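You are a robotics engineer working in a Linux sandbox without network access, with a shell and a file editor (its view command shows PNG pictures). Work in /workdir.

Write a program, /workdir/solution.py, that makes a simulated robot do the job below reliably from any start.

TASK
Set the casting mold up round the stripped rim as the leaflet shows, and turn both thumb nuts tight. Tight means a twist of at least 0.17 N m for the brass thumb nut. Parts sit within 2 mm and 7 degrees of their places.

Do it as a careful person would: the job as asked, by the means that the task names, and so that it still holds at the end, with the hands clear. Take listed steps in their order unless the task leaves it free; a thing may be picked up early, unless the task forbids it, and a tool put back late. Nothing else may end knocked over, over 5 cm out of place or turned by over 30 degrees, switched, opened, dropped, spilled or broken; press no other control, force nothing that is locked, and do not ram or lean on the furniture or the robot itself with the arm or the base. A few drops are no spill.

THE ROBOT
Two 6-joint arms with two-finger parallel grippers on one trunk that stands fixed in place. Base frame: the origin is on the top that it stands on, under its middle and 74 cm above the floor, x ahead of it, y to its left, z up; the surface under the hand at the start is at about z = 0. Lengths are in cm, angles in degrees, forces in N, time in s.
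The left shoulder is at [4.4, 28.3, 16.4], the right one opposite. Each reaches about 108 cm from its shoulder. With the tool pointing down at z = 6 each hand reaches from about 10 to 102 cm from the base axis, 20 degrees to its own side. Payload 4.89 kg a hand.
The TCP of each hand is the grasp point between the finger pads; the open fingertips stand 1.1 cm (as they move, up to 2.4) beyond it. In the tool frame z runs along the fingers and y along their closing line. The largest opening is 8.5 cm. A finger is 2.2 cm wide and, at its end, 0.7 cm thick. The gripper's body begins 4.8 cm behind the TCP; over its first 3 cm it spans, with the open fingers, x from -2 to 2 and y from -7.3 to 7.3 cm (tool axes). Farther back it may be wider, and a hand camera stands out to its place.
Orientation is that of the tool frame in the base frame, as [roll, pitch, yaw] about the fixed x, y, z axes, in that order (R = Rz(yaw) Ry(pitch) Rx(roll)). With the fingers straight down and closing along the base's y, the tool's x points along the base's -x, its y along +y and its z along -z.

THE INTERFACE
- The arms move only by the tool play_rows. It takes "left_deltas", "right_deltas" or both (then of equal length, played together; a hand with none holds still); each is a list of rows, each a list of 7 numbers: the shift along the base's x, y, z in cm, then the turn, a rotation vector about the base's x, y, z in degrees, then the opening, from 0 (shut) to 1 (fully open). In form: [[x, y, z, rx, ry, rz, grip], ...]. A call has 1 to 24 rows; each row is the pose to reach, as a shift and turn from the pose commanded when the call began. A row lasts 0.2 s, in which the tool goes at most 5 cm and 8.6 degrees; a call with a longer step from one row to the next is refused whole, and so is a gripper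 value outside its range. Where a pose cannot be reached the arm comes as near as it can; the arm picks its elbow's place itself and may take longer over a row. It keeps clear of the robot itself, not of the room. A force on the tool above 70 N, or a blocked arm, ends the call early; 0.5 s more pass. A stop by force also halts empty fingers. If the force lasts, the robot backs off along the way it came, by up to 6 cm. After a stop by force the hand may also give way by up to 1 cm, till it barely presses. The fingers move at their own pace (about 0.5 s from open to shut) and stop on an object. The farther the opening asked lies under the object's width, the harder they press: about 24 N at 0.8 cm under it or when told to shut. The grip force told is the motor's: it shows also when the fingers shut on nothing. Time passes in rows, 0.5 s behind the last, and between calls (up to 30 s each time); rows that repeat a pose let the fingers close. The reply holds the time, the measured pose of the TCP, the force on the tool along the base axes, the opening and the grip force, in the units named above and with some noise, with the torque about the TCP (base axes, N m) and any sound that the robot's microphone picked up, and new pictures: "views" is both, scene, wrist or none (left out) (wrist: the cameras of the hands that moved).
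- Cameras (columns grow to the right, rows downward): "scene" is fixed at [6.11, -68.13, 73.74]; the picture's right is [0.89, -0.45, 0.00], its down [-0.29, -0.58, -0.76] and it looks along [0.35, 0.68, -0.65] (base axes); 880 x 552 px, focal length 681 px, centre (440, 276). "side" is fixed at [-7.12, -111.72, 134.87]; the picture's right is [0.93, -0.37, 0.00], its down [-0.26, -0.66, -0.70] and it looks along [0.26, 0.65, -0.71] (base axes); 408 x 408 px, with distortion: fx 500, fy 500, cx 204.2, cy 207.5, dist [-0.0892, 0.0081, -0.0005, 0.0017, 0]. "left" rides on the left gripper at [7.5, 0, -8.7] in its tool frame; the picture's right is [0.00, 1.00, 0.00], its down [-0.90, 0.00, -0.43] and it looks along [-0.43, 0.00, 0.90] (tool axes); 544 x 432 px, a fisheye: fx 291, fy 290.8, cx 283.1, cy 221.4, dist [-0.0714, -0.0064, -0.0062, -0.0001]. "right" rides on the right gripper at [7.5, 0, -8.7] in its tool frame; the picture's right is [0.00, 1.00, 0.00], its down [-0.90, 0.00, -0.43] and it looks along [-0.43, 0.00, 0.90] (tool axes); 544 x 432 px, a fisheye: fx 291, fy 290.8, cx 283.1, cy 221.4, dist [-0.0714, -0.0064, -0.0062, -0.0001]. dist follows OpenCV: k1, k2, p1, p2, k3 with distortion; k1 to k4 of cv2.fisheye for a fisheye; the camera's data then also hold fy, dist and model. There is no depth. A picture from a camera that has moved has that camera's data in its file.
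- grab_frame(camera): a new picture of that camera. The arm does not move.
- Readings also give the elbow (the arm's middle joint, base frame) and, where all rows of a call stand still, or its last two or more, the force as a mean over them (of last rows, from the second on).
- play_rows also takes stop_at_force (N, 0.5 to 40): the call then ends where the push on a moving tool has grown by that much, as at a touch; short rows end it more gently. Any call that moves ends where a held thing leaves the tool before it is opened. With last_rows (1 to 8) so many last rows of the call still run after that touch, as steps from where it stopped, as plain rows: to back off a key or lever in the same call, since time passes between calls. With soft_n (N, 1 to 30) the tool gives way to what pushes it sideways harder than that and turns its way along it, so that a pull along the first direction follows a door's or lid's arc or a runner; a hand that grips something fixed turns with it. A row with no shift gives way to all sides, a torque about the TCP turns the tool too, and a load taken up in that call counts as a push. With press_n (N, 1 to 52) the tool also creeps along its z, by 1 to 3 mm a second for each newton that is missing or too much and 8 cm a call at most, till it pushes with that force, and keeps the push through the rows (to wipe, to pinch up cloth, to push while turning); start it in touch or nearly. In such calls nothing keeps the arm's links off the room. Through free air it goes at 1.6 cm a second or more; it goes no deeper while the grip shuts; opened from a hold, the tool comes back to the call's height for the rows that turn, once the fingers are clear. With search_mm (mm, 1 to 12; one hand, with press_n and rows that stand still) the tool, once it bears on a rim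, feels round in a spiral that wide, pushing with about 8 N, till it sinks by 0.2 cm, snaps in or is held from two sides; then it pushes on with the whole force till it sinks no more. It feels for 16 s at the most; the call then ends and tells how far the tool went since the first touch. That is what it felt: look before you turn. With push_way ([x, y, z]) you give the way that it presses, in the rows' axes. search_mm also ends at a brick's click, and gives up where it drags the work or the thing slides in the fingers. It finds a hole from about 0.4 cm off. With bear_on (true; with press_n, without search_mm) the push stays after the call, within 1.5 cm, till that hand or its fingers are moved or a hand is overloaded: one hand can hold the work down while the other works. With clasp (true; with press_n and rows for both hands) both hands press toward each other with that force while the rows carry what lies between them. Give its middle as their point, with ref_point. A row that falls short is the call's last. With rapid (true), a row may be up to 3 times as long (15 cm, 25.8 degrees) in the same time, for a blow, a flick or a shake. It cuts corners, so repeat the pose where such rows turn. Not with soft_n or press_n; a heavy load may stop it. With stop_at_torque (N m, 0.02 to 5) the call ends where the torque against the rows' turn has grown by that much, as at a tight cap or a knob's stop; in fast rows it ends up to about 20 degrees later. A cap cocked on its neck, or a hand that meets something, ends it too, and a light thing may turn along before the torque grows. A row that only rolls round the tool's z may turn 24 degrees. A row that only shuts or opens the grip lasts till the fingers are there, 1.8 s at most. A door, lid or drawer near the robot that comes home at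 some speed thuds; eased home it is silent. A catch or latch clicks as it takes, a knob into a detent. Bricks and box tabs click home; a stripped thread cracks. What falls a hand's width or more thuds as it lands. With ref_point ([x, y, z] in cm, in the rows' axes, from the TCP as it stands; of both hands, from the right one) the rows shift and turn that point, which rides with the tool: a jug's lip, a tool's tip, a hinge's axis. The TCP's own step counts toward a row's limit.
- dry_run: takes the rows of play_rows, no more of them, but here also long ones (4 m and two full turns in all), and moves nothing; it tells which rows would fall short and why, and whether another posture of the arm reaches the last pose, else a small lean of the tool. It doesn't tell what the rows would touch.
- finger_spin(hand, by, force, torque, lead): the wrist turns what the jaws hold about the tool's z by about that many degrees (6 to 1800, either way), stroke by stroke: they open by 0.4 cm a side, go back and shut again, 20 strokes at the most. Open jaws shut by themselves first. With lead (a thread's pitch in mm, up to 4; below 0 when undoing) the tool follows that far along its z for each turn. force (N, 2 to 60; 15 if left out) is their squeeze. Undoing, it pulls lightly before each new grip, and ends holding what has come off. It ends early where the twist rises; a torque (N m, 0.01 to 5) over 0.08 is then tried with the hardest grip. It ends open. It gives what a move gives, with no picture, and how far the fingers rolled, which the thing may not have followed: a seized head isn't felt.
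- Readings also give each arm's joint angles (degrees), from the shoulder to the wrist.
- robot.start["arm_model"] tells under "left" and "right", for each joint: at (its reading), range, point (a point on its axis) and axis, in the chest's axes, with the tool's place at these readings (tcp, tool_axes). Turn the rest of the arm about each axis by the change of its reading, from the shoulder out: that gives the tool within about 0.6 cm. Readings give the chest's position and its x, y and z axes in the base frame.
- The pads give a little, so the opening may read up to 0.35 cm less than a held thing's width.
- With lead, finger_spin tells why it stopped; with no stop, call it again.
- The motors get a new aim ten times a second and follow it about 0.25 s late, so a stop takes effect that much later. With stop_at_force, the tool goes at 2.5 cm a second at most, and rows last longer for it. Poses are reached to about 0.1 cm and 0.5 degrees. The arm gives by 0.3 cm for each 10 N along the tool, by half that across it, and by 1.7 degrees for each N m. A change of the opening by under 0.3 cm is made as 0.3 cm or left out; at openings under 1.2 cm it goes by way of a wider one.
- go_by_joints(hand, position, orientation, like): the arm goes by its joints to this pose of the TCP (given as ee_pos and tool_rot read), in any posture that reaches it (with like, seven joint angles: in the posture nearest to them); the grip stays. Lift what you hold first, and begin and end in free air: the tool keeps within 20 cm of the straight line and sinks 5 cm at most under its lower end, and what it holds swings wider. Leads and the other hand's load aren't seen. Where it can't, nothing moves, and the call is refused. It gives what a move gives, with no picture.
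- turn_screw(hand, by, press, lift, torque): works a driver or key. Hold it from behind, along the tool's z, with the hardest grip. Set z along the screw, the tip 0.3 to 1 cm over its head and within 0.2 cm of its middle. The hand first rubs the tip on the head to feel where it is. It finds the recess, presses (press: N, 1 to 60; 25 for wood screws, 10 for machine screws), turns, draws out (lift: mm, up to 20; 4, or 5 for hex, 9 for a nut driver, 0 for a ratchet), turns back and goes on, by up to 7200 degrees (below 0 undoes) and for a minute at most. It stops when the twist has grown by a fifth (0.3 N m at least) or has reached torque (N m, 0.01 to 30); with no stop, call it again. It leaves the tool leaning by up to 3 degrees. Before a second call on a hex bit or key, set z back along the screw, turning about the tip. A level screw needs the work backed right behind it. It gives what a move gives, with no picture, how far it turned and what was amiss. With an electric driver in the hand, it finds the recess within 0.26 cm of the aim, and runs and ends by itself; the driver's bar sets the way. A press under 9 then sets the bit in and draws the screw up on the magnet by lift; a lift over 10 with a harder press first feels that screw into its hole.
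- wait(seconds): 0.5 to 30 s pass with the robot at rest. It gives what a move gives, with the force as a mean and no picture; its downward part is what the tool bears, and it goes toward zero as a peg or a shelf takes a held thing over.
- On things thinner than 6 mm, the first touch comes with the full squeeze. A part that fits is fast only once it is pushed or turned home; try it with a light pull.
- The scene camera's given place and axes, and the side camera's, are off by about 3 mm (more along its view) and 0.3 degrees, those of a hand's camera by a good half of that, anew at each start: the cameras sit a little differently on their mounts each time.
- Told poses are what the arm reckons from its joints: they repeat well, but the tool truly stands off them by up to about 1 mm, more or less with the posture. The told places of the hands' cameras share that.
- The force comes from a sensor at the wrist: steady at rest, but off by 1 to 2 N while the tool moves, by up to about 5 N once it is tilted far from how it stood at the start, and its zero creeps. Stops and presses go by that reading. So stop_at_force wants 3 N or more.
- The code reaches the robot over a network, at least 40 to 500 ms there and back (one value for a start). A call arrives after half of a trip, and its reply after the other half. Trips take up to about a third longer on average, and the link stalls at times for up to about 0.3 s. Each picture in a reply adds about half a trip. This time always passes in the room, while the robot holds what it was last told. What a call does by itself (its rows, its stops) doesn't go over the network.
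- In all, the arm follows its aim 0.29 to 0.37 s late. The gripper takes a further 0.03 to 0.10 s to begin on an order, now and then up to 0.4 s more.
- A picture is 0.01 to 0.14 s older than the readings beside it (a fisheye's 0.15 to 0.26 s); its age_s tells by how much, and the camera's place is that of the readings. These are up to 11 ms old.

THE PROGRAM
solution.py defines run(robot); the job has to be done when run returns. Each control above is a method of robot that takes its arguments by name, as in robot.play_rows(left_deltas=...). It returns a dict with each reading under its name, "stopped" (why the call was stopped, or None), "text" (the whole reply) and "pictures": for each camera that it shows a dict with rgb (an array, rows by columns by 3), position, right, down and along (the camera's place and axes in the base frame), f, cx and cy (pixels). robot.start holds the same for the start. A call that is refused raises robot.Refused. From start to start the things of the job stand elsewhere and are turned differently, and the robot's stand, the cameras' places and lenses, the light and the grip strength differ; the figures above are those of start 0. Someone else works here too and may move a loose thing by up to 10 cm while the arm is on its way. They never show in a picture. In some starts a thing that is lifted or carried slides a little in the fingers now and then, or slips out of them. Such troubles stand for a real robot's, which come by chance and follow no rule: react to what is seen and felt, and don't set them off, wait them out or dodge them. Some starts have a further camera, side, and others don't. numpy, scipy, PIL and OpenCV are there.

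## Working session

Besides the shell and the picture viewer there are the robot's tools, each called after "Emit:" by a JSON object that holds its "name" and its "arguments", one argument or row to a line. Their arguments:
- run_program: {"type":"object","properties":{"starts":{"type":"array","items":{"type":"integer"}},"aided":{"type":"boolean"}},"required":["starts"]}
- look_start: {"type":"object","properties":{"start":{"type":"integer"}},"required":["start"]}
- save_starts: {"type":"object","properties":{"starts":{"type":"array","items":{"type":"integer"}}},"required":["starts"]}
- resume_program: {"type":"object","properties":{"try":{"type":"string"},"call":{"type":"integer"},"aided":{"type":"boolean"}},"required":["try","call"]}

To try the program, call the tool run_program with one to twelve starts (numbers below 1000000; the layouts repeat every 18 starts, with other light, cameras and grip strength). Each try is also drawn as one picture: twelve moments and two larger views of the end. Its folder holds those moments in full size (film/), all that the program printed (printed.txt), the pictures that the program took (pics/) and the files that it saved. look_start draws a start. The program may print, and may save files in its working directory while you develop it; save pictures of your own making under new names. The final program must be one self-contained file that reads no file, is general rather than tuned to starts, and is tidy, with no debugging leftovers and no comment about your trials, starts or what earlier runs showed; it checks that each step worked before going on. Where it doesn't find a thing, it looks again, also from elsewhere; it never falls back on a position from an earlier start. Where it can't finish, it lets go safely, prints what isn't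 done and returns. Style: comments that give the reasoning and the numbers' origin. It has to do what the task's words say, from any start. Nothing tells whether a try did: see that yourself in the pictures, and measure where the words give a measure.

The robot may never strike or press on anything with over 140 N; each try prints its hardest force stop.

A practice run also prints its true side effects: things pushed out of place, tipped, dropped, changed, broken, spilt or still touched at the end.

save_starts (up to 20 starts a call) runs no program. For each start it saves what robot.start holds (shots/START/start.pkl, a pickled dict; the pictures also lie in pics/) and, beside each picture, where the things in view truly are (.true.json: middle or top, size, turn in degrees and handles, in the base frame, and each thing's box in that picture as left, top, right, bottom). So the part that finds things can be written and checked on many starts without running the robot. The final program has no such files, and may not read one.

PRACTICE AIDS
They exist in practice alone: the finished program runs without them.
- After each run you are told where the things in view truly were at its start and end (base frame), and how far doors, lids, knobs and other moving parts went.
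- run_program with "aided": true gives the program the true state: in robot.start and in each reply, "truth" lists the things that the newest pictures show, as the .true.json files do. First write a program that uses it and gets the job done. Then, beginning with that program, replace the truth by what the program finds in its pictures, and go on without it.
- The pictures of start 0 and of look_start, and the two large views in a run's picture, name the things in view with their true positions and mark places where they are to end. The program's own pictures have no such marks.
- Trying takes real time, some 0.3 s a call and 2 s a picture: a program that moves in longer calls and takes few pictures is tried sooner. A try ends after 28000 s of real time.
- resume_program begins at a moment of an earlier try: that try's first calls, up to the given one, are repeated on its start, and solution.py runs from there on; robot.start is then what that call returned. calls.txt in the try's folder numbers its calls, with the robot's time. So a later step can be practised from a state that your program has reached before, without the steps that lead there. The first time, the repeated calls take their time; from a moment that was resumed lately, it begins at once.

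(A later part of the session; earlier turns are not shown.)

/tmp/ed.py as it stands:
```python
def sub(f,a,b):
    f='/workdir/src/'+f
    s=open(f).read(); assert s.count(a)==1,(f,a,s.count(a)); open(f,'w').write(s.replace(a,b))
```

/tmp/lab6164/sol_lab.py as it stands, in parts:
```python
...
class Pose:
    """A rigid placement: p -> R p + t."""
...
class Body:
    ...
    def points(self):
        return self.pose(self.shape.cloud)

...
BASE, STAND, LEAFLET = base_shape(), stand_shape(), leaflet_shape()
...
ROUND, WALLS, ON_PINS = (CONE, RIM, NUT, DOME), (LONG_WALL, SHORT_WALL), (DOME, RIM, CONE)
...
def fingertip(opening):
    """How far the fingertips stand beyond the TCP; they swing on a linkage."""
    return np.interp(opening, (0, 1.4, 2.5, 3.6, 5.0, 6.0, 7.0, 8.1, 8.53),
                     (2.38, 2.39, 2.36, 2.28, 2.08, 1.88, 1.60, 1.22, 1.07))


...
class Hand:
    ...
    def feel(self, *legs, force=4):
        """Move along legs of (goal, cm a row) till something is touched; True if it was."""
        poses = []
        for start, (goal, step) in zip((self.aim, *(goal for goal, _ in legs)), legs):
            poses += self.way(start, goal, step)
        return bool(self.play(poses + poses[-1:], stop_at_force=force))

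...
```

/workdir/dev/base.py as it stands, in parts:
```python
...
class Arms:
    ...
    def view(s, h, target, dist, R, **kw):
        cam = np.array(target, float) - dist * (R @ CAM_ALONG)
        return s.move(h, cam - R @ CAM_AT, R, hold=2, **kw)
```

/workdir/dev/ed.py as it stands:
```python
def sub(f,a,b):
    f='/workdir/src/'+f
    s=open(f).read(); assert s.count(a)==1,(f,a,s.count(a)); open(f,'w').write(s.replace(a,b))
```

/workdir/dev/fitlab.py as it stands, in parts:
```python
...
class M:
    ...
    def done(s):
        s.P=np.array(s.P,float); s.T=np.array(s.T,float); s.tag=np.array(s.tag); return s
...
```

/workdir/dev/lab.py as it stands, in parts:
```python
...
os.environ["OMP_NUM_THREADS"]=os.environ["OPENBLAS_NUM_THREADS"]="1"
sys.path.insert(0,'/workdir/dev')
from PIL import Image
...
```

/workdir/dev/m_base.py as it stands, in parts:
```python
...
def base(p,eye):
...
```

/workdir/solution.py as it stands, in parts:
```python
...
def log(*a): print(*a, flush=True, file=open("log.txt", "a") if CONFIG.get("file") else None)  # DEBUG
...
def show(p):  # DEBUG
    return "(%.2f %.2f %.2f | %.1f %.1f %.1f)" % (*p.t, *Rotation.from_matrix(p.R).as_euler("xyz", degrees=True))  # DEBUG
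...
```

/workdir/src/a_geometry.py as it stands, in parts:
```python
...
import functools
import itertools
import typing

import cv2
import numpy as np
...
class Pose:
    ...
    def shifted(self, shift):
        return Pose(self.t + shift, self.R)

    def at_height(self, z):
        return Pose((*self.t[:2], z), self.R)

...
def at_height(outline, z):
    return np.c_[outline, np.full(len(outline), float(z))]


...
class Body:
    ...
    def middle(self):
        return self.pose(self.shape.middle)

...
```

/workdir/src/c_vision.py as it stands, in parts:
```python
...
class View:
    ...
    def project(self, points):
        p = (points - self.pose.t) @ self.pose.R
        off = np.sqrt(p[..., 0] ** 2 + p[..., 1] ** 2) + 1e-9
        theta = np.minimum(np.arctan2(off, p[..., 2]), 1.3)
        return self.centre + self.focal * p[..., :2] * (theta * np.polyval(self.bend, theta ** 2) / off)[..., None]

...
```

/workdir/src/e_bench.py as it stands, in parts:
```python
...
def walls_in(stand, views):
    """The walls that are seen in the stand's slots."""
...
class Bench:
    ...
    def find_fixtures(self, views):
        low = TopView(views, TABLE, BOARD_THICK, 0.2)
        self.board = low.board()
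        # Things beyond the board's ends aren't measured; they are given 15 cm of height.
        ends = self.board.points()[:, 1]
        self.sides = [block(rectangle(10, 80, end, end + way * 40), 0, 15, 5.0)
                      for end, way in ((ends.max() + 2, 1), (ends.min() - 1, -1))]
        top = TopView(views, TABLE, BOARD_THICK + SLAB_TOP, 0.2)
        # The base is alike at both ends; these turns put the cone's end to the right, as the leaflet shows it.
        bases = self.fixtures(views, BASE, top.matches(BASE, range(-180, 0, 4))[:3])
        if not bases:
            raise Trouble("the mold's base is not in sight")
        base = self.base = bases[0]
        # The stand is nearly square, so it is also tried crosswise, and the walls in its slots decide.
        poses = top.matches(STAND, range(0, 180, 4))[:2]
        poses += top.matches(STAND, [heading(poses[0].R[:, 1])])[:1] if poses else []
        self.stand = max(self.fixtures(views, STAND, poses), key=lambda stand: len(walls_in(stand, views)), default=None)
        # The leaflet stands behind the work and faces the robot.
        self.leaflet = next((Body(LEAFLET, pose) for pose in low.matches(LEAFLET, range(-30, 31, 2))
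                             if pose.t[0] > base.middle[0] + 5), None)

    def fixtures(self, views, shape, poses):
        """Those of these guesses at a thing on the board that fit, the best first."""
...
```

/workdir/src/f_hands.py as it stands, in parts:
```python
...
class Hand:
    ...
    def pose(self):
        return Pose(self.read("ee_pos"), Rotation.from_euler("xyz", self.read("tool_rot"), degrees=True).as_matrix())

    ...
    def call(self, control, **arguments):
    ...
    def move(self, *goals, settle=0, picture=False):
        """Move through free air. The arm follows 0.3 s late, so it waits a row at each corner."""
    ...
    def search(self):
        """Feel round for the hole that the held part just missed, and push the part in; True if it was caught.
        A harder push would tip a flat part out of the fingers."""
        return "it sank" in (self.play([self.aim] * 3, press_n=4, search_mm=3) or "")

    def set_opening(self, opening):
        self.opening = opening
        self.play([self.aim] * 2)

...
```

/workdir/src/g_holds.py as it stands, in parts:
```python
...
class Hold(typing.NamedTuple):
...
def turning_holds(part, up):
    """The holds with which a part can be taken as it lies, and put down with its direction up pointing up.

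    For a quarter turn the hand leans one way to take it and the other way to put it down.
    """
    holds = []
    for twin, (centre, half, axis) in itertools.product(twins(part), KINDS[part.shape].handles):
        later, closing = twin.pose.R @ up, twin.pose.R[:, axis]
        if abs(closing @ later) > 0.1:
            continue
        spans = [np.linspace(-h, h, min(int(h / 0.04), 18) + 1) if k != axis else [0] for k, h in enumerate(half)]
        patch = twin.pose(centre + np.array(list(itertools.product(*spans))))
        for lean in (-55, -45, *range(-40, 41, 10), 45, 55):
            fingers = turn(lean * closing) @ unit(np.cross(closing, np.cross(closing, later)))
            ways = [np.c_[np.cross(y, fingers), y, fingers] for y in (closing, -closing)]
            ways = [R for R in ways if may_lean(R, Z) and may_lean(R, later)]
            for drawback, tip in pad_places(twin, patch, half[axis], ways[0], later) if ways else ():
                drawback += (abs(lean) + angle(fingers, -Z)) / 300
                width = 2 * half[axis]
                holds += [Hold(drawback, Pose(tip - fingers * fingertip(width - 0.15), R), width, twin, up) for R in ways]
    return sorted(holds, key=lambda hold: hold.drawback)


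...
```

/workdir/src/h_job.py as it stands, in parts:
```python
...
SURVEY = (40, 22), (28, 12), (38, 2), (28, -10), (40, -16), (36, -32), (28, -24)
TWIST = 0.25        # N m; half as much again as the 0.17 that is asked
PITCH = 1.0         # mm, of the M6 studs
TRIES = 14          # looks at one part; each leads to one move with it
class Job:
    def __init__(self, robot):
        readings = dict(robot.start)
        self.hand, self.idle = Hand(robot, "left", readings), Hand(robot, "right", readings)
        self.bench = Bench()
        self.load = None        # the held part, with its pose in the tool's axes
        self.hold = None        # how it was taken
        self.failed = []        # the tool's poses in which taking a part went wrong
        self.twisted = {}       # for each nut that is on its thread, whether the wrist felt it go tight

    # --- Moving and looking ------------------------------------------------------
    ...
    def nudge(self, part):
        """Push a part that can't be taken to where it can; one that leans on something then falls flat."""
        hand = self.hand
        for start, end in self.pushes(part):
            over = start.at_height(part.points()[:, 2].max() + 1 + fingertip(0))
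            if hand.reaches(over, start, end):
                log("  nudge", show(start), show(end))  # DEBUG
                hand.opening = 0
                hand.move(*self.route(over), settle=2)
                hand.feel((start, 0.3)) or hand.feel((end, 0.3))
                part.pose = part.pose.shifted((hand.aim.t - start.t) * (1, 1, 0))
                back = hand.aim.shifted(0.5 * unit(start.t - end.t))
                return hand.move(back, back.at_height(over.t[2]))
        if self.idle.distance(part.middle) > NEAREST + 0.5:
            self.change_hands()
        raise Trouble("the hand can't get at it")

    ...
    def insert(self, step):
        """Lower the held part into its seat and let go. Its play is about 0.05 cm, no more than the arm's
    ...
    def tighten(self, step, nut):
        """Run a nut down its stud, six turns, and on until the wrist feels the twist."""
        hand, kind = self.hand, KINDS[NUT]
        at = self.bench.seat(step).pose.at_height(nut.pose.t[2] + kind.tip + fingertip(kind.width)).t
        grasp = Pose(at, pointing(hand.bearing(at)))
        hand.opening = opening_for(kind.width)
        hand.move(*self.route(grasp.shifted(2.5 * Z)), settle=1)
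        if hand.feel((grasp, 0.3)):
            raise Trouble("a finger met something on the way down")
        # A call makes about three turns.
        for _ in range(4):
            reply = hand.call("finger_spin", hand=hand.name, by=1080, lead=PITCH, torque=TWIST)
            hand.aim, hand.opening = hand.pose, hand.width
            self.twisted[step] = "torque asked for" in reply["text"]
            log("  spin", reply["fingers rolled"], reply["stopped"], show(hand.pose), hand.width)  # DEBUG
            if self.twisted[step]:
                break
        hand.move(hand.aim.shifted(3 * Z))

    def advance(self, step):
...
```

```bash
cd /workdir; ls runs | tail -30; grep -h "finger_spin" runs/02[01]_*/trace.txt | cut -c1-640 | grep -v "'torque': 0.25" | head -14
```

```text
017_start5
017_start6
018_start0
018_start15
018_start5
018_start6
019_start0
019_start12
019_start15
019_start6
020_start1
020_start2
020_start4
020_start7
021_start26
021_start27
021_start28
021_start29
022_start31
022_start32
022_start34
022_start35
022_start37
022_start38
022_start39
022_start40
022_start41
022_start42
022_start44
022_start45
203 567.8 left finger_spin {'hand': 'left', 'by': 1080, 'lead': 1.0, 'torque': 0.6} (38.25 3.06 10.26 | -179.4 0.6 -5.1) 3.8 [0.5 0.1 0. ] ['fingers rolled: 1050.0', 'strokes: 7']
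204 628.6 left finger_spin {'hand': 'left', 'by': 1080, 'lead': 1.0, 'torque': 0.6} (38.17 3.10 10.00 | -179.5 0.1 -4.9) 3.77 [ 1.1 -0.1  0. ] ['fingers rolled: 900.0', 'strokes: 6']
205 699.5 left finger_spin {'hand': 'left', 'by': 1080, 'lead': 1.0, 'torque': 0.6} (38.02 3.11 9.89 | -179.8 -0.6 39.3) 3.72 [ 0.6 -0.1 -0.5] ['fingers rolled: 495.0', 'strokes: 8']
206 767.2 left finger_spin {'hand': 'left', 'by': 1080, 'lead': 1.0, 'torque': 0.6} (38.04 3.19 9.65 | -179.9 -0.5 -8.8) 3.69 [ 0.5 -0.3 -0.4] ['fingers rolled: 950.0', 'strokes: 6']
213 842.6 left finger_spin {'hand': 'left', 'by': 1080, 'lead': 1.0, 'torque': 0.6} (38.01 3.22 9.64 | -179.8 0.3 81.5) 3.8 [ 0.9  0.4 -0.5] ['fingers rolled: 404.0', 'strokes: 8', 'stopped: the twist at the wrist rose to the torque asked for']
234 952.8 left finger_spin {'hand': 'left', 'by': 1080, 'lead': 1.0, 'torque': 0.6} (38.24 -10.78 10.12 | 179.6 -0.1 -15.6) 3.72 [0.6 0.1 0. ] ['fingers rolled: 1050.0', 'strokes: 7']
235 1014.5 left finger_spin {'hand': 'left', 'by': 1080, 'lead': 1.0, 'torque': 0.6} (38.25 -10.79 9.96 | -179.8 0.2 -16.2) 3.72 [0.7 0.4 0.2] ['fingers rolled: 900.0', 'strokes: 6']
236 1084.0 left finger_spin {'hand': 'left', 'by': 1080, 'lead': 1.0, 'torque': 0.6} (38.20 -10.81 9.79 | -179.9 -0.4 111.8) 3.69 [ 0.5  0.8 -0.5] ['fingers rolled: 567.0', 'strokes: 7', 'stopped: it turns too hard, or the strokes slip, at about 0.54 N m']
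237 1133.9 left finger_spin {'hand': 'left', 'by': 1080, 'lead': 1.0, 'torque': 0.6} (38.18 -10.83 9.63 | -179.9 -0.4 109.5) 3.8 [ 0.6  0.6 -0.3] ['fingers rolled: 337.0', 'strokes: 6', 'stopped: it turns too hard, or the strokes slip, at about 0.57 N m']
250 1227.6 left finger_spin {'hand': 'left', 'by': 1080, 'lead': 1.0, 'torque': 0.6} (38.19 -10.76 9.61 | 180.0 0.5 29.8) 3.72 [ 0.3  0.6 -0.4] ['fingers rolled: 824.0', 'strokes: 7']
251 1296.5 left finger_spin {'hand': 'left', 'by': 1080, 'lead': 1.0, 'torque': 0.6} (38.00 -10.76 9.58 | 179.7 0.6 -19.4) 3.69 [ 0.8  0.5 -0.2] ['fingers rolled: 950.0', 'strokes: 6']
252 1341.8 left finger_spin {'hand': 'left', 'by': 1080, 'lead': 1.0, 'torque': 0.6} (37.87 -10.78 9.48 | -179.9 -0.5 100.2) 3.77 [ 1.   0.7 -0.5] ['fingers rolled: 216.0', 'strokes: 5', 'stopped: it turns too hard, or the strokes slip, at about 0.54 N m']
253 1378.6 left finger_spin {'hand': 'left', 'by': 1080, 'lead': 1.0, 'torque': 0.6} (37.84 -10.74 9.48 | -179.9 -0.6 99.3) 3.77 [ 1.   1.1 -0.1] ['fingers rolled: 156.0', 'strokes: 5', 'stopped: it turns too hard, or the strokes slip, at about 0.48 N m']
260 1463.3 left finger_spin {'hand': 'left', 'by': 1080, 'lead': 1.0, 'torque': 0.6} (37.78 -10.77 9.48 | -179.9 0.4 97.2) 3.77 [ 1.5  0.5 -0.3] ['fingers rolled: 559.0', 'strokes: 9', 'stopped: it turns too hard, or the strokes slip, at about 0.52 N m']
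```

```bash
cd /workdir; for r in 019_start0 019_start12 021_start26 021_start29; do echo $r; grep -h "finger_spin" runs/$r/trace.txt | cut -c1-30,70-330; done; cat runs/021_start26/log.txt 2>/dev/null | grep UNDO | head -30; grep UNDO runs/021_start26/printed.txt | head -30; ls runs/021_start26 | head -8
```

```text
019_start0
180 536.1 left finger_spin {'h'torque': 0.25} (38.15 3.04 10.25 | 179.2 0.1 -4.3) 3.75 [-0.3 -0.1 -0.1] ['fingers rolled: 1050.0', 'strokes: 7']
181 598.1 left finger_spin {'h'torque': 0.25} (38.07 3.09 10.02 | 179.4 0.3 -4.0) 3.75 [ 0.  -0.3  0. ] ['fingers rolled: 900.0', 'strokes: 6']
182 667.5 left finger_spin {'h'torque': 0.25} (37.96 3.07 9.87 | 179.9 -0.7 -126.4) 3.69 [-0.4 -0.1  0.1] ['fingers rolled: 447.0', 'strokes: 8', 'stopped: the twist at the wrist rose to the torque asked for']
204 782.0 left finger_spin {'h'torque': 0.25} (38.23 -10.87 10.27 | 179.1 -0.2 -15.6) 3.75 [-0.3 -0.2  0. ] ['fingers rolled: 1050.0', 'strokes: 7']
205 845.0 left finger_spin {'h'torque': 0.25} (38.24 -10.88 10.02 | 178.8 -0.1 -15.1) 3.75 [-0.5 -0.6 -0.2] ['fingers rolled: 900.0', 'strokes: 6']
206 913.4 left finger_spin {'h'torque': 0.25} (38.21 -10.89 9.89 | -179.5 -1.2 -126.2) 3.69 [-0.3 -0.1 -0.2] ['fingers rolled: 447.0', 'strokes: 8', 'stopped: the twist at the wrist rose to the torque asked for']
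019_start12
192 574.7 left finger_spin {'h'torque': 0.25} (38.24 3.06 10.23 | 179.2 -0.3 -4.9) 3.77 [-0.4 -1.   0.3] ['fingers rolled: 1050.0', 'strokes: 7']
193 634.9 left finger_spin {'h'torque': 0.25} (38.17 3.11 9.97 | 179.4 0.1 -5.1) 3.77 [-1.  -0.2  0.3] ['fingers rolled: 900.0', 'strokes: 6']
194 714.8 left finger_spin {'h'torque': 0.25} (38.16 3.14 9.71 | -179.8 -0.3 155.3) 3.77 [-0.9 -0.4  1.1] ['fingers rolled: 583.0', 'strokes: 9']
195 727.0 left finger_spin {'h'torque': 0.25} (38.17 3.14 9.70 | -179.8 -0.3 151.1) 3.65 [-0.8 -0.5  0.3] ['fingers rolled: 1.0', 'strokes: 2', 'stopped: the twist at the wrist rose to the torque asked for']
216 832.1 left finger_spin {'h'torque': 0.25} (38.35 -10.85 10.20 | 179.3 -0.4 -16.3) 3.77 [-1.  -0.7  0.7] ['fingers rolled: 1050.0', 'strokes: 7']
217 892.0 left finger_spin {'h'torque': 0.25} (38.30 -10.85 9.94 | 179.3 -0.1 -16.3) 3.77 [-1.4  0.2 -0.2] ['fingers rolled: 900.0', 'strokes: 6']
218 951.8 left finger_spin {'h'torque': 0.25} (38.25 -10.84 9.73 | -180.0 -0.7 -96.1) 3.77 [-0.6  0.2  1.2] ['fingers rolled: 467.0', 'strokes: 7', 'stopped: the twist at the wrist rose to the torque asked for']
021_start26
264 825.2 left finger_spin {'h'torque': 0.25} (38.19 3.06 10.21 | 179.9 0.7 -4.7) 3.73 [-0.2 -0.1  0. ] ['fingers rolled: 1050.0', 'strokes: 7']
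265 887.1 left finger_spin {'h'torque': 0.25} (38.11 3.05 10.04 | -179.1 0.3 -4.6) 3.73 [ 0.2 -1.4  0.8] ['fingers rolled: 900.0', 'strokes: 6']
266 921.8 left finger_spin {'h'torque': 0.25} (38.02 3.09 9.92 | 179.7 -0.6 173.8) 3.65 [ 0.5 -1.4 -0.2] ['fingers rolled: 225.0', 'strokes: 4', 'stopped: the twist at the wrist rose to the torque asked for']
287 1035.6 left finger_spin {' 'torque': 0.25} (38.26 -10.91 10.25 | 179.8 -0.1 -16.3) 3.75 [ 0.4 -1.2 -0.5] ['fingers rolled: 1050.0', 'strokes: 7']
288 1098.3 left finger_spin {' 'torque': 0.25} (38.22 -10.93 10.06 | -179.7 0.7 -15.9) 3.75 [ 0.1 -0.7 -0.9] ['fingers rolled: 900.0', 'strokes: 6']
289 1133.3 left finger_spin {' 'torque': 0.25} (38.19 -10.91 9.99 | -179.7 -0.4 157.9) 3.75 [ 0.8 -1.5  0.2] ['fingers rolled: 225.0', 'strokes: 4', 'stopped: the twist at the wrist rose to the torque asked for']
021_start29
203 567.8 left finger_spin {'h'torque': 0.6} (38.25 3.06 10.26 | -179.4 0.6 -5.1) 3.8 [0.5 0.1 0. ] ['fingers rolled: 1050.0', 'strokes: 7']
204 628.6 left finger_spin {'h'torque': 0.6} (38.17 3.10 10.00 | -179.5 0.1 -4.9) 3.77 [ 1.1 -0.1  0. ] ['fingers rolled: 900.0', 'strokes: 6']
205 699.5 left finger_spin {'h'torque': 0.6} (38.02 3.11 9.89 | -179.8 -0.6 39.3) 3.72 [ 0.6 -0.1 -0.5] ['fingers rolled: 495.0', 'strokes: 8']
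206 767.2 left finger_spin {'h'torque': 0.6} (38.04 3.19 9.65 | -179.9 -0.5 -8.8) 3.69 [ 0.5 -0.3 -0.4] ['fingers rolled: 950.0', 'strokes: 6']
213 842.6 left finger_spin {'h'torque': 0.6} (38.01 3.22 9.64 | -179.8 0.3 81.5) 3.8 [ 0.9  0.4 -0.5] ['fingers rolled: 404.0', 'strokes: 8', 'stopped: the twist at the wrist rose to the torque asked for']
234 952.8 left finger_spin {'h'torque': 0.6} (38.24 -10.78 10.12 | 179.6 -0.1 -15.6) 3.72 [0.6 0.1 0. ] ['fingers rolled: 1050.0', 'strokes: 7']
235 1014.5 left finger_spin {' 'torque': 0.6} (38.25 -10.79 9.96 | -179.8 0.2 -16.2) 3.72 [0.7 0.4 0.2] ['fingers rolled: 900.0', 'strokes: 6']
236 1084.0 left finger_spin {' 'torque': 0.6} (38.20 -10.81 9.79 | -179.9 -0.4 111.8) 3.69 [ 0.5  0.8 -0.5] ['fingers rolled: 567.0', 'strokes: 7', 'stopped: it turns too hard, or the strokes slip, at about 0.54 N m']
237 1133.9 left finger_spin {' 'torque': 0.6} (38.18 -10.83 9.63 | -179.9 -0.4 109.5) 3.8 [ 0.6  0.6 -0.3] ['fingers rolled: 337.0', 'strokes: 6', 'stopped: it turns too hard, or the strokes slip, at about 0.57 N m']
250 1227.6 left finger_spin {' 'torque': 0.6} (38.19 -10.76 9.61 | 180.0 0.5 29.8) 3.72 [ 0.3  0.6 -0.4] ['fingers rolled: 824.0', 'strokes: 7']
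251 1296.5 left finger_spin {' 'torque': 0.6} (38.00 -10.76 9.58 | 179.7 0.6 -19.4) 3.69 [ 0.8  0.5 -0.2] ['fingers rolled: 950.0', 'strokes: 6']
252 1341.8 left finger_spin {' 'torque': 0.6} (37.87 -10.78 9.48 | -179.9 -0.5 100.2) 3.77 [ 1.   0.7 -0.5] ['fingers rolled: 216.0', 'strokes: 5', 'stopped: it turns too hard, or the strokes slip, at about 0.54 N m']
253 1378.6 left finger_spin {' 'torque': 0.6} (37.84 -10.74 9.48 | -179.9 -0.6 99.3) 3.77 [ 1.   1.1 -0.1] ['fingers rolled: 156.0', 'strokes: 5', 'stopped: it turns too hard, or the strokes slip, at about 0.48 N m']
260 1463.3 left finger_spin {' 'torque': 0.6} (37.78 -10.77 9.48 | -179.9 0.4 97.2) 3.77 [ 1.5  0.5 -0.3] ['fingers rolled: 559.0', 'strokes: 9', 'stopped: it turns too hard, or the strokes slip, at about 0.52 N m']
261 1534.3 left finger_spin {' 'torque': 0.6} (37.68 -10.83 9.48 | -179.8 0.1 125.7) 3.77 [1.  0.5 0.6] ['fingers rolled: 313.0', 'strokes: 10', 'stopped: it turns too hard, or the strokes slip, at about 0.57 N m']
262 1602.7 left finger_spin {' 'torque': 0.6} (37.64 -10.86 9.48 | -179.9 0.2 124.8) 3.77 [0.9 1.3 0.2] ['fingers rolled: 343.0', 'strokes: 10', 'stopped: the twist at the wrist rose to the torque asked for']
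UNDO zero [0.02 0.02 0.02 0.02 0.02]
UNDO 10 force 34.4 0.1: T-0.032+-0.049 nut -171.0 base -89.0
UNDO    -1 -0.9: T0.014+-0.055 nut -171.0 base -89.0
UNDO    -2 -1.8: T0.034+-0.059 nut -171.0 base -89.0
UNDO    -3 -2.7: T0.056+-0.047 nut -172.0 base -89.0
UNDO    -4 -3.6: T0.082+-0.052 nut -172.0 base -89.0
UNDO    -6 -5.7: T0.108+-0.046 nut -173.0 base -89.0
UNDO    -8 -7.5: T0.106+-0.021 nut -173.0 base -89.0
UNDO    -11 -10.6: T0.090+-0.051 nut -174.0 base -89.0
UNDO zero [0.01 0.01 0.01 0.01 0.01]
UNDO 11 force 34.2 -0.1: T-0.068+-0.047 nut 23.0 base -89.0
UNDO    1 1.0: T-0.130+-0.009 nut 24.0 base -89.0
UNDO    2 2.1: T-0.014+-0.022 nut 26.0 base -89.0
UNDO    3 2.9: T-0.084+-0.056 nut 27.0 base -89.0
UNDO    4 4.1: T-0.038+-0.046 nut 29.0 base -89.0
UNDO    6 6.1: T-0.056+-0.036 nut 32.0 base -89.0
UNDO    8 8.0: T-0.066+-0.022 nut 34.0 base -89.0
UNDO    12 12.1: T-0.022+-0.031 nut 38.0 base -89.0
UNDO    18 18.0: T-0.032+-0.004 nut 45.0 base -89.0
calls.txt
film
film.png
pics
printed.txt
solution.py
state_000.pkl
state_015.pkl
```

```bash
cd /workdir; cat > /tmp/e2.py <<'EOF'
import sys; sys.path.insert(0,'/workdir/dev')
from ed import sub
sub('h_job.py','''TWIST = 0.25        # N m; half as much again as the 0.17 that is asked
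''','''# The wrist's torque reading swings by about 0.1 N m while it turns a nut. So the twist aimed at is well over
# the 0.17 N m that is asked, yet under the 0.5 at which the pads slip on the nut.
TWIST, LEAST_TWIST = 0.4, 0.3
''')
sub('h_job.py','''        self.twisted = {}       # for each nut that is on its thread, whether the wrist felt it go tight
''','''        self.twisted = {}       # for each nut that has been turned, whether the wrist felt it go tight
''')
sub('h_job.py','''        # A call makes about three turns.
        for _ in range(4):
            reply = hand.call("finger_spin", hand=hand.name, by=1080, lead=PITCH, torque=TWIST)
            hand.aim, hand.opening = hand.pose, hand.width
            self.twisted[step] = "torque asked for" in reply["text"]
            log("  spin", reply["fingers rolled"], reply["stopped"], show(hand.pose), hand.width)  # DEBUG
            if self.twisted[step]:
                break
        hand.move(hand.aim.shifted(3 * Z))
''','''        # A call makes about three turns.
        for _ in range(5):
            self.twisted[step] = hand.spin(1080, PITCH, TWIST) >= LEAST_TWIST
            if self.twisted[step]:
                break
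            # The hand wanders by 0.1 cm a call and would drag the mold along, so it is set back over the stud.
            hand.move(grasp.at_height(hand.aim.t[2]))
        hand.move(hand.aim.shifted(3 * Z))
''')
sub('f_hands.py','''    def set_opening(self, opening):''','''    def spin(self, degrees, pitch, torque):
        """Turn what is between the fingers along its thread. Tells the twist that stopped it, or 0."""
        text = self.call("finger_spin", hand=self.name, by=degrees, lead=pitch, torque=torque)["text"]
        self.aim, self.opening = self.pose, self.width
        log("  spin", self.readings["fingers rolled"], self.readings["stopped"], show(self.pose), self.width)  # DEBUG
        slipped = re.search(r"slip, at about ([\\d.]+) N m", text)
        return torque if "torque asked for" in text else float(slipped[1]) if slipped else 0

    def set_opening(self, opening):''')
sub('a_geometry.py','''import itertools
import typing
''','''import itertools
import re
import typing
''')
sub('e_bench.py','''        base = self.base = bases[0]
''','''        self.base = bases[0]
''')
sub('e_bench.py','''                             if pose.t[0] > base.middle[0] + 5), None)''','''                             if pose.t[0] > self.base.middle[0] + 5), None)''')
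EOF
python3 /tmp/e2.py
cat > src/0_header.py <<'EOF'
"""Set the casting mold up round the rim as the leaflet shows, and turn both thumb nuts tight.

The leaflet's order is: the green plate into the base, the two domes, the rim and the cone onto its pins, the two
short and the two long walls into the posts' slots, the frame over the studs, and the nuts onto these.

The table is first looked over with a hand's camera, and every thing is measured by fitting its edges to the
pictures. Then one rule is followed till all is done: look closely at the part that is next, and make the one move
that it needs. If it sits in its place, the step is done. If it can be gripped the right way up, it is put in.
Otherwise it is turned over, set down elsewhere or pushed into the open. So each step is checked by eye before the
next begins, and a part that was moved or has slipped out of the fingers is treated like any other.
"""

EOF
./build.sh final; python3 dev/undefined.py; awk 'length>120 {print FILENAME": "FNR": "$0}' solution.py
```

```text
1822 solution.py
unused local bulk in flipped 505
unused local power in __init__ 732
unused local colour in matches 767
unused local points in unlike 868
unused local y in walls_in 908
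unused local rays in floors 937
unused local floors in rests 1022
unused local alike in guesses 1053
unused local grip in rows 1204
unused local reach in building_holds 1300
unused local drawback in turning_holds 1312
unused local tip in turning_holds 1312
unused local width in turning_holds 1312
unused local above in look_at 1424
unused globals: ['run']
unused methods: []
long lines: [664, 856, 989, 1331, 1614]
solution.py: 664:             pull = ((view.project(points[:, None] + 0.01 * np.eye(3)) - pixels[:, None]) * normals[:, None]).sum(2) * 100
solution.py: 856:             turns = turns @ Rotation.from_rotvec(steps[..., 3:].reshape(-1, 3) / levers).as_matrix().reshape(24, -1, 3, 3)
solution.py: 989:         self.stand = max(self.fixtures(views, STAND, poses), key=lambda stand: len(walls_in(stand, views)), default=None)
solution.py: 1331:                 holds += [Hold(drawback, Pose(tip - fingers * fingertip(width - 0.15), R), width, twin, up) for R in ways]
solution.py: 1614:         if hand.feel((hold.tool, 0.3)) and np.linalg.norm(hand.pose.t - hold.tool.t) > (0.45 if part.shape in ROUND else 0.2):
```

```bash
cd /workdir; cat > /tmp/e3.py <<'EOF'
import sys; sys.path.insert(0,'/workdir/dev')
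from ed import sub
sub('c_vision.py','''            pull = ((view.project(points[:, None] + 0.01 * np.eye(3)) - pixels[:, None]) * normals[:, None]).sum(2) * 100
''','''            # How far each edge moves along its normal (px) when its point moves 1 cm along x, y or z.
            moved = view.project(points[:, None] + 0.01 * np.eye(3)) - pixels[:, None]
            pull = 100 * (moved * normals[:, None]).sum(2)
''')
sub('d_finding.py','''            turns = turns @ Rotation.from_rotvec(steps[..., 3:].reshape(-1, 3) / levers).as_matrix().reshape(24, -1, 3, 3)
''','''            twists = Rotation.from_rotvec(steps[..., 3:].reshape(-1, 3) / levers)
            turns = turns @ twists.as_matrix().reshape(24, -1, 3, 3)
''')
sub('e_bench.py','''        self.stand = max(self.fixtures(views, STAND, poses), key=lambda stand: len(walls_in(stand, views)), default=None)
''','''        stands = self.fixtures(views, STAND, poses)
        self.stand = max(stands, key=lambda stand: len(walls_in(stand, views)), default=None)
''')
sub('g_holds.py','''                width = 2 * half[axis]
                holds += [Hold(drawback, Pose(tip - fingers * fingertip(width - 0.15), R), width, twin, up) for R in ways]
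''','''                width = 2 * half[axis]
                tcp = tip - fingers * fingertip(width - 0.15)
                holds += [Hold(drawback, Pose(tcp, R), width, twin, up) for R in ways]
''')
sub('h_job.py','''        if hand.feel((hold.tool, 0.3)) and np.linalg.norm(hand.pose.t - hold.tool.t) > (0.45 if part.shape in ROUND else 0.2):
''','''        may_lack = 0.45 if part.shape in ROUND else 0.2
        if hand.feel((hold.tool, 0.3)) and np.linalg.norm(hand.pose.t - hold.tool.t) > may_lack:
''')
sub('h_job.py','''                hand.feel((start, 0.3)) or hand.feel((end, 0.3))
''','''                if not hand.feel((start, 0.3)):
                    hand.feel((end, 0.3))
''')
EOF
python3 /tmp/e3.py; ./build.sh final; python3 dev/undefined.py | tail -3; ./build.sh dev 'CONFIG.update(drops={45:[0,7],46:[3,10],49:[1,9],50:[4,5]}, limit=2600)'
```

```text
1829 solution.py
unused globals: ['run']
unused methods: []
long lines: []
1941 solution.py
```

Emit:
{"name": "run_program", "arguments": {
  "starts": [45,46,49,50],
  "aided": true
}}

```text
start 45: the program ran to its end; ended at 682 s after 430 calls; force stops 1, the hardest at 70 N; side effects: none; picture: runs/023_start45/film.png
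truly, at the start (base frame, cm): green pattern plate middle [43.0, 11.7, 1.5], turned -117.0 degrees; stripped master rim middle [13.3, 8.2, 0.9], turned -158.0 degrees; red pouring cone middle [20.6, -26.9, 2.2], turned -60.0 degrees; yellow register dome middle [19.3, -19.3, 1.4], turned -46.0 degrees; yellow register dome middle [13.8, 0.5, 0.8], turned 128.0 degrees; long mold wall middle [32.0, 17.5, 3.2], turned -90.0 degrees; short mold wall middle [25.2, 17.5, 3.2], turned -90.0 degrees; long mold wall middle [35.4, 17.5, 3.2], turned -90.0 degrees; short mold wall middle [28.6, 17.5, 3.2], turned -90.0 degrees; black clamp frame middle [42.8, -32.0, 1.0], turned -90.0 degrees; brass thumb nut middle [26.5, -33.1, 1.3], turned 19.0 degrees; brass thumb nut middle [26.4, -3.9, 1.3], turned 64.0 degrees; casting mold leaflet middle [60.9, -9.0, 13.9], turned -90.0 degrees; slotted wall stand middle [30.3, 17.5, 1.3], turned -90.0 degrees; blue project board middle [44.8, -9.0, 0.3], turned -90.0 degrees; mold base middle [38.3, -9.0, 4.4], turned -90.0 degrees
truly, at the end (base frame, cm): green pattern plate middle [38.2, -9.1, 2.7], turned -90.0 degrees; stripped master rim middle [38.2, -8.7, 3.9], turned 176.0 degrees; red pouring cone middle [38.2, -12.2, 4.6], turned -31.0 degrees; yellow register dome middle [40.0, -5.9, 3.8], turned 129.0 degrees; yellow register dome middle [36.4, -5.9, 3.8], turned 30.0 degrees; long mold wall middle [32.0, 17.5, 3.2], turned -90.0 degrees; short mold wall middle [38.3, -14.3, 4.0], turned -180.0 degrees; long mold wall middle [44.6, 2.9, 0.9], turned -58.0 degrees; short mold wall middle [38.3, -3.7, 4.0], turned 0.0 degrees; black clamp frame middle [42.8, -32.0, 1.0], turned -90.0 degrees; brass thumb nut middle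 [26.5, -33.1, 1.3], turned 19.0 degrees; brass thumb nut middle [26.4, -3.9, 1.3], turned 64.0 degrees; teal club t-shirt middle [30.4, 44.1, 4.1], its own corners (two of the hem, then the upper outer ends) [[16.9, 48.5, 0.2], [30.5, 45.9, 0.1], [21.9, 36.4, 0.3], [23.5, 52.0, 0.1]], the middle of its top edge [44.4, 43.2, 0.9], 13% lying open; shipping label middle [25.5, -53.0, 7.5], turned -90.0 degrees; label feeder middle [28.1, -53.0, 3.8], turned -90.0 degrees; casting mold leaflet middle [60.9, -9.0, 13.9], turned -90.0 degrees
truly, parts that move: brown carton back bottom flap turns from 90 (shut) to 0 (open) degrees: 0 at the start, 0 to 0 on the way, 0 at the end; brown carton front bottom flap turns from 90 (shut) to 0 (open) degrees: 0 at the start, 0 to 0 on the way, 0 at the end; brown carton left bottom flap turns from 90 (shut) to 0 (open) degrees: 0 at the start, 0 to 0 on the way, 0 at the end
plate: dropped on purpose
long wall: dropped on purpose
long wall: the fingers didn't get it
long wall: the fingers didn't get it
long wall: the fingers didn't get it
long wall: the fingers didn't get it
long wall: the fingers didn't get it
long wall: the fingers didn't get it
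long wall: the fingers didn't get it
long wall: the fingers didn't get it
long wall: the fingers didn't get it
long wall: the fingers didn't get it
long wall: the fingers didn't get it
long wall: the fingers didn't get it
Not done: long wall, long wall, frame, nut, nut

start 46: the program ran to its end; ended at 1598 s after 379 calls; force stops 0; side effects: none; picture: runs/023_start46/film.png
truly, at the start (base frame, cm): green pattern plate middle [46.7, 24.1, 1.5], turned 63.0 degrees; stripped master rim middle [29.6, 5.8, 1.5], turned -169.0 degrees; red pouring cone middle [20.6, 14.4, 2.2], turned -154.0 degrees; yellow register dome middle [24.1, 3.0, 1.4], turned -176.0 degrees; yellow register dome middle [28.4, -2.8, 1.4], turned -116.0 degrees; long mold wall middle [32.0, 22.5, 3.2], turned -90.0 degrees; short mold wall middle [25.2, 22.5, 3.2], turned -90.0 degrees; long mold wall middle [35.4, 22.5, 3.2], turned -90.0 degrees; short mold wall middle [28.6, 22.5, 3.2], turned -90.0 degrees; black clamp frame middle [40.4, -26.5, 1.0], turned 3.0 degrees; brass thumb nut middle [22.6, -12.2, 1.3], turned -161.0 degrees; brass thumb nut middle [22.7, -30.0, 1.3], turned -123.0 degrees; casting mold leaflet middle [60.9, -4.0, 13.9], turned -90.0 degrees; blue project board middle [44.8, -4.0, 0.3], turned -90.0 degrees; slotted wall stand middle [30.3, 22.5, 1.3], turned -90.0 degrees; mold base middle [38.3, -4.0, 4.4], turned -90.0 degrees
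truly, at the end (base frame, cm): green pattern plate middle [37.8, -3.5, 2.7], turned -87.0 degrees; stripped master rim middle [37.8, -3.2, 3.9], turned -170.0 degrees; red pouring cone middle [37.9, -6.6, 4.6], turned -164.0 degrees; yellow register dome middle [35.9, -0.4, 3.8], turned -101.0 degrees; yellow register dome middle [39.4, -0.3, 3.8], turned -112.0 degrees; long mold wall middle [34.5, -3.7, 4.0], turned -87.0 degrees; short mold wall middle [38.0, -8.9, 4.0], turned -177.0 degrees; long mold wall middle [41.1, -3.4, 4.0], turned -87.0 degrees; short mold wall middle [37.5, 1.7, 4.0], turned 3.0 degrees; black clamp frame middle [37.8, -3.5, 6.6], turned 93.0 degrees; brass thumb nut middle [37.4, 3.4, 7.7], turned 1.0 degrees; brass thumb nut middle [38.1, -10.5, 7.7], turned -81.0 degrees; teal club t-shirt middle [30.5, 49.1, 4.1], its own corners (two of the hem, then the upper outer ends) [[16.9, 53.5, 0.2], [30.5, 50.9, 0.1], [21.9, 41.4, 0.3], [23.5, 57.0, 0.1]], the middle of its top edge [44.4, 48.2, 0.9], 13% lying open; shipping label middle [25.5, -48.0, 7.5], turned -90.0 degrees; label feeder middle [28.1, -48.0, 3.8], turned -90.0 degrees; carton leaflet middle [52.9, -77.0, 13.3], turned -90.0 degrees
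truly, parts that move: brown carton back bottom flap turns from 90 (shut) to 0 (open) degrees: 0 at the start, 0 to 0 on the way, 0 at the end; brown carton left top flap turns from 90 (shut) to 0 (open) degrees: 0 at the start, 0 to 0 on the way, 0 at the end; brown carton left bottom flap turns from 90 (shut) to 0 (open) degrees: 0 at the start, 0 to 0 on the way, 0 at the end
rim: dropped on purpose
nut: dropped on purpose
The mold is set up and both nuts are tight.

start 49: the program ran to its end; ended at 1080 s after 393 calls; force stops 0; side effects: none; picture: runs/023_start49/film.png
truly, at the start (base frame, cm): green pattern plate middle [43.7, 13.8, 1.5], turned -48.0 degrees; stripped master rim middle [19.0, 20.1, 1.5], turned 13.0 degrees; red pouring cone middle [22.8, -11.8, 2.2], turned 144.0 degrees; yellow register dome middle [30.7, -16.3, 1.4], turned 67.0 degrees; yellow register dome middle [20.3, 11.3, 1.4], turned 118.0 degrees; long mold wall middle [32.0, 22.5, 3.2], turned -90.0 degrees; short mold wall middle [25.2, 22.5, 3.2], turned -90.0 degrees; long mold wall middle [35.4, 22.5, 3.2], turned -90.0 degrees; short mold wall middle [28.6, 22.5, 3.2], turned -90.0 degrees; black clamp frame middle [42.8, -27.0, 1.0], turned -90.0 degrees; brass thumb nut middle [25.6, -18.3, 1.3], turned 10.0 degrees; brass thumb nut middle [33.7, -30.2, 1.3], turned -131.0 degrees; casting mold leaflet middle [60.9, -4.0, 13.9], turned -90.0 degrees; shipping label middle [25.5, -48.0, 7.5], turned -90.0 degrees; slotted wall stand middle [30.3, 22.5, 1.3], turned -90.0 degrees; label feeder middle [28.1, -48.0, 3.8], turned -90.0 degrees
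truly, at the end (base frame, cm): green pattern plate middle [38.0, -4.1, 2.7], turned -90.0 degrees; stripped master rim middle [38.0, -3.7, 3.9], turned -51.0 degrees; red pouring cone middle [38.0, -7.2, 4.6], turned -43.0 degrees; yellow register dome middle [39.8, -0.9, 3.8], turned 161.0 degrees; yellow register dome middle [36.2, -0.9, 3.8], turned -169.0 degrees; long mold wall middle [34.6, -4.2, 4.0], turned -90.0 degrees; short mold wall middle [37.9, -9.4, 4.0], turned 0.0 degrees; long mold wall middle [41.2, -4.0, 4.0], turned -90.0 degrees; short mold wall middle [37.9, 1.2, 4.0], turned 1.0 degrees; black clamp frame middle [37.9, -4.1, 6.6], turned -89.0 degrees; brass thumb nut middle [37.9, 2.9, 7.7], turned 139.0 degrees; brass thumb nut middle [37.9, -11.1, 7.7], turned -149.0 degrees; teal club t-shirt middle [30.5, 49.1, 4.1], its own corners (two of the hem, then the upper outer ends) [[16.9, 53.5, 0.2], [30.5, 50.9, 0.1], [21.9, 41.4, 0.3], [23.5, 57.0, 0.1]], the middle of its top edge [44.4, 48.2, 0.9], 13% lying open; shipping label middle [25.5, -48.0, 7.5], turned -90.0 degrees; label feeder middle [28.1, -48.0, 3.8], turned -90.0 degrees; carton leaflet middle [52.9, -77.0, 13.3], turned -90.0 degrees
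truly, parts that move: brown carton back top flap turns from 90 (shut) to 0 (open) degrees: 0 at the start, 0 to 0 on the way, 0 at the end; brown carton right top flap turns from 90 (shut) to 0 (open) degrees: -0 at the start, -0 to -0 on the way, -0 at the end; brown carton back wall turns from 90 (shut) to 0 (open) degrees: 178 at the start, 178 to 178 on the way, 178 at the end; brown carton back bottom flap turns from 90 (shut) to 0 (open) degrees: 0 at the start, 0 to 0 on the way, 0 at the end; brown carton left wall turns from 90 (shut) to 0 (open) degrees: 2 at the start, 2 to 2 on the way, 2 at the end; brown carton left top flap turns from 90 (shut) to 0 (open) degrees: 0 at the start, 0 to 0 on the way, 0 at the end
dome: dropped on purpose
frame: dropped on purpose
The mold is set up and both nuts are tight.

start 50: the program ran to its end; ended at 1315 s after 499 calls; force stops 0; side effects: none; picture: runs/023_start50/film.png
truly, at the start (base frame, cm): green pattern plate middle [44.3, 28.5, 1.5], turned -52.0 degrees; stripped master rim middle [18.0, 11.5, 1.5], turned -87.0 degrees; red pouring cone middle [16.3, 3.9, 1.6], turned 177.0 degrees; yellow register dome middle [20.3, -23.6, 1.4], turned 175.0 degrees; yellow register dome middle [29.5, -15.3, 1.4], turned 6.0 degrees; long mold wall middle [32.0, 22.5, 3.2], turned -90.0 degrees; short mold wall middle [25.2, 22.5, 3.2], turned -90.0 degrees; long mold wall middle [35.4, 22.5, 3.2], turned -90.0 degrees; short mold wall middle [28.6, 22.5, 3.2], turned -90.0 degrees; black clamp frame middle [41.5, -29.5, 1.0], turned 95.0 degrees; brass thumb nut middle [23.5, 3.1, 1.3], turned -70.0 degrees; brass thumb nut middle [19.5, -27.8, 1.3], turned -96.0 degrees; casting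 mold leaflet middle [60.9, -4.0, 13.9], turned -90.0 degrees; blue project board middle [44.8, -4.0, 0.3], turned -90.0 degrees; slotted wall stand middle [30.3, 22.5, 1.3], turned -90.0 degrees; mold base middle [38.3, -4.0, 4.4], turned -90.0 degrees
truly, at the end (base frame, cm): green pattern plate middle [38.2, -4.0, 2.7], turned -90.0 degrees; stripped master rim middle [38.2, -3.6, 3.9], turned -109.0 degrees; red pouring cone middle [38.2, -7.1, 4.6], turned -122.0 degrees; yellow register dome middle [36.4, -0.8, 3.8], turned 88.0 degrees; yellow register dome middle [40.0, -0.8, 3.8], turned 164.0 degrees; long mold wall middle [34.9, -4.0, 4.0], turned -89.0 degrees; short mold wall middle [38.3, -9.2, 4.0], turned -180.0 degrees; long mold wall middle [41.5, -4.0, 4.0], turned -90.0 degrees; short mold wall middle [38.2, 1.3, 4.0], turned -180.0 degrees; black clamp frame middle [38.3, -4.0, 6.6], turned 90.0 degrees; brass thumb nut middle [38.2, 3.0, 7.7], turned 76.0 degrees; brass thumb nut middle [38.2, -11.0, 7.7], turned -59.0 degrees; teal club t-shirt middle [30.4, 49.1, 4.1], its own corners (two of the hem, then the upper outer ends) [[16.9, 53.5, 0.2], [30.5, 50.9, 0.1], [21.9, 41.4, 0.3], [23.5, 57.0, 0.1]], the middle of its top edge [44.4, 48.2, 0.9], 13% lying open; shipping label middle [25.5, -48.0, 7.5], turned -90.0 degrees; label feeder middle [28.1, -48.0, 3.8], turned -90.0 degrees; carton leaflet middle [52.9, -77.0, 13.3], turned -90.0 degrees
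truly, parts that move: brown carton front bottom flap turns from 90 (shut) to 0 (open) degrees: 0 at the start, 0 to 0 on the way, 0 at the end; brown carton back wall turns from 90 (shut) to 0 (open) degrees: 178 at the start, 178 to 178 on the way, 178 at the end; brown carton back bottom flap turns from 90 (shut) to 0 (open) degrees: 0 at the start, 0 to 0 on the way, 0 at the end; brown carton left top flap turns from 90 (shut) to 0 (open) degrees: 0 at the start, 0 to 0 on the way, 0 at the end; brown carton left bottom flap turns from 90 (shut) to 0 (open) degrees: 0 at the start, 0 to 0 on the way, 0 at the end
plate: the left hand: stopped in row 5 (left hand): the held thing left the tool; the commanded pose is now the measured one
dome: the fingers didn't get it
cone: dropped on purpose
short wall: dropped on purpose
long wall: the left hand: stopped in row 8 (left hand): the held thing left the tool; the commanded pose is now the measured one
The mold is set up and both nuts are tight.
```

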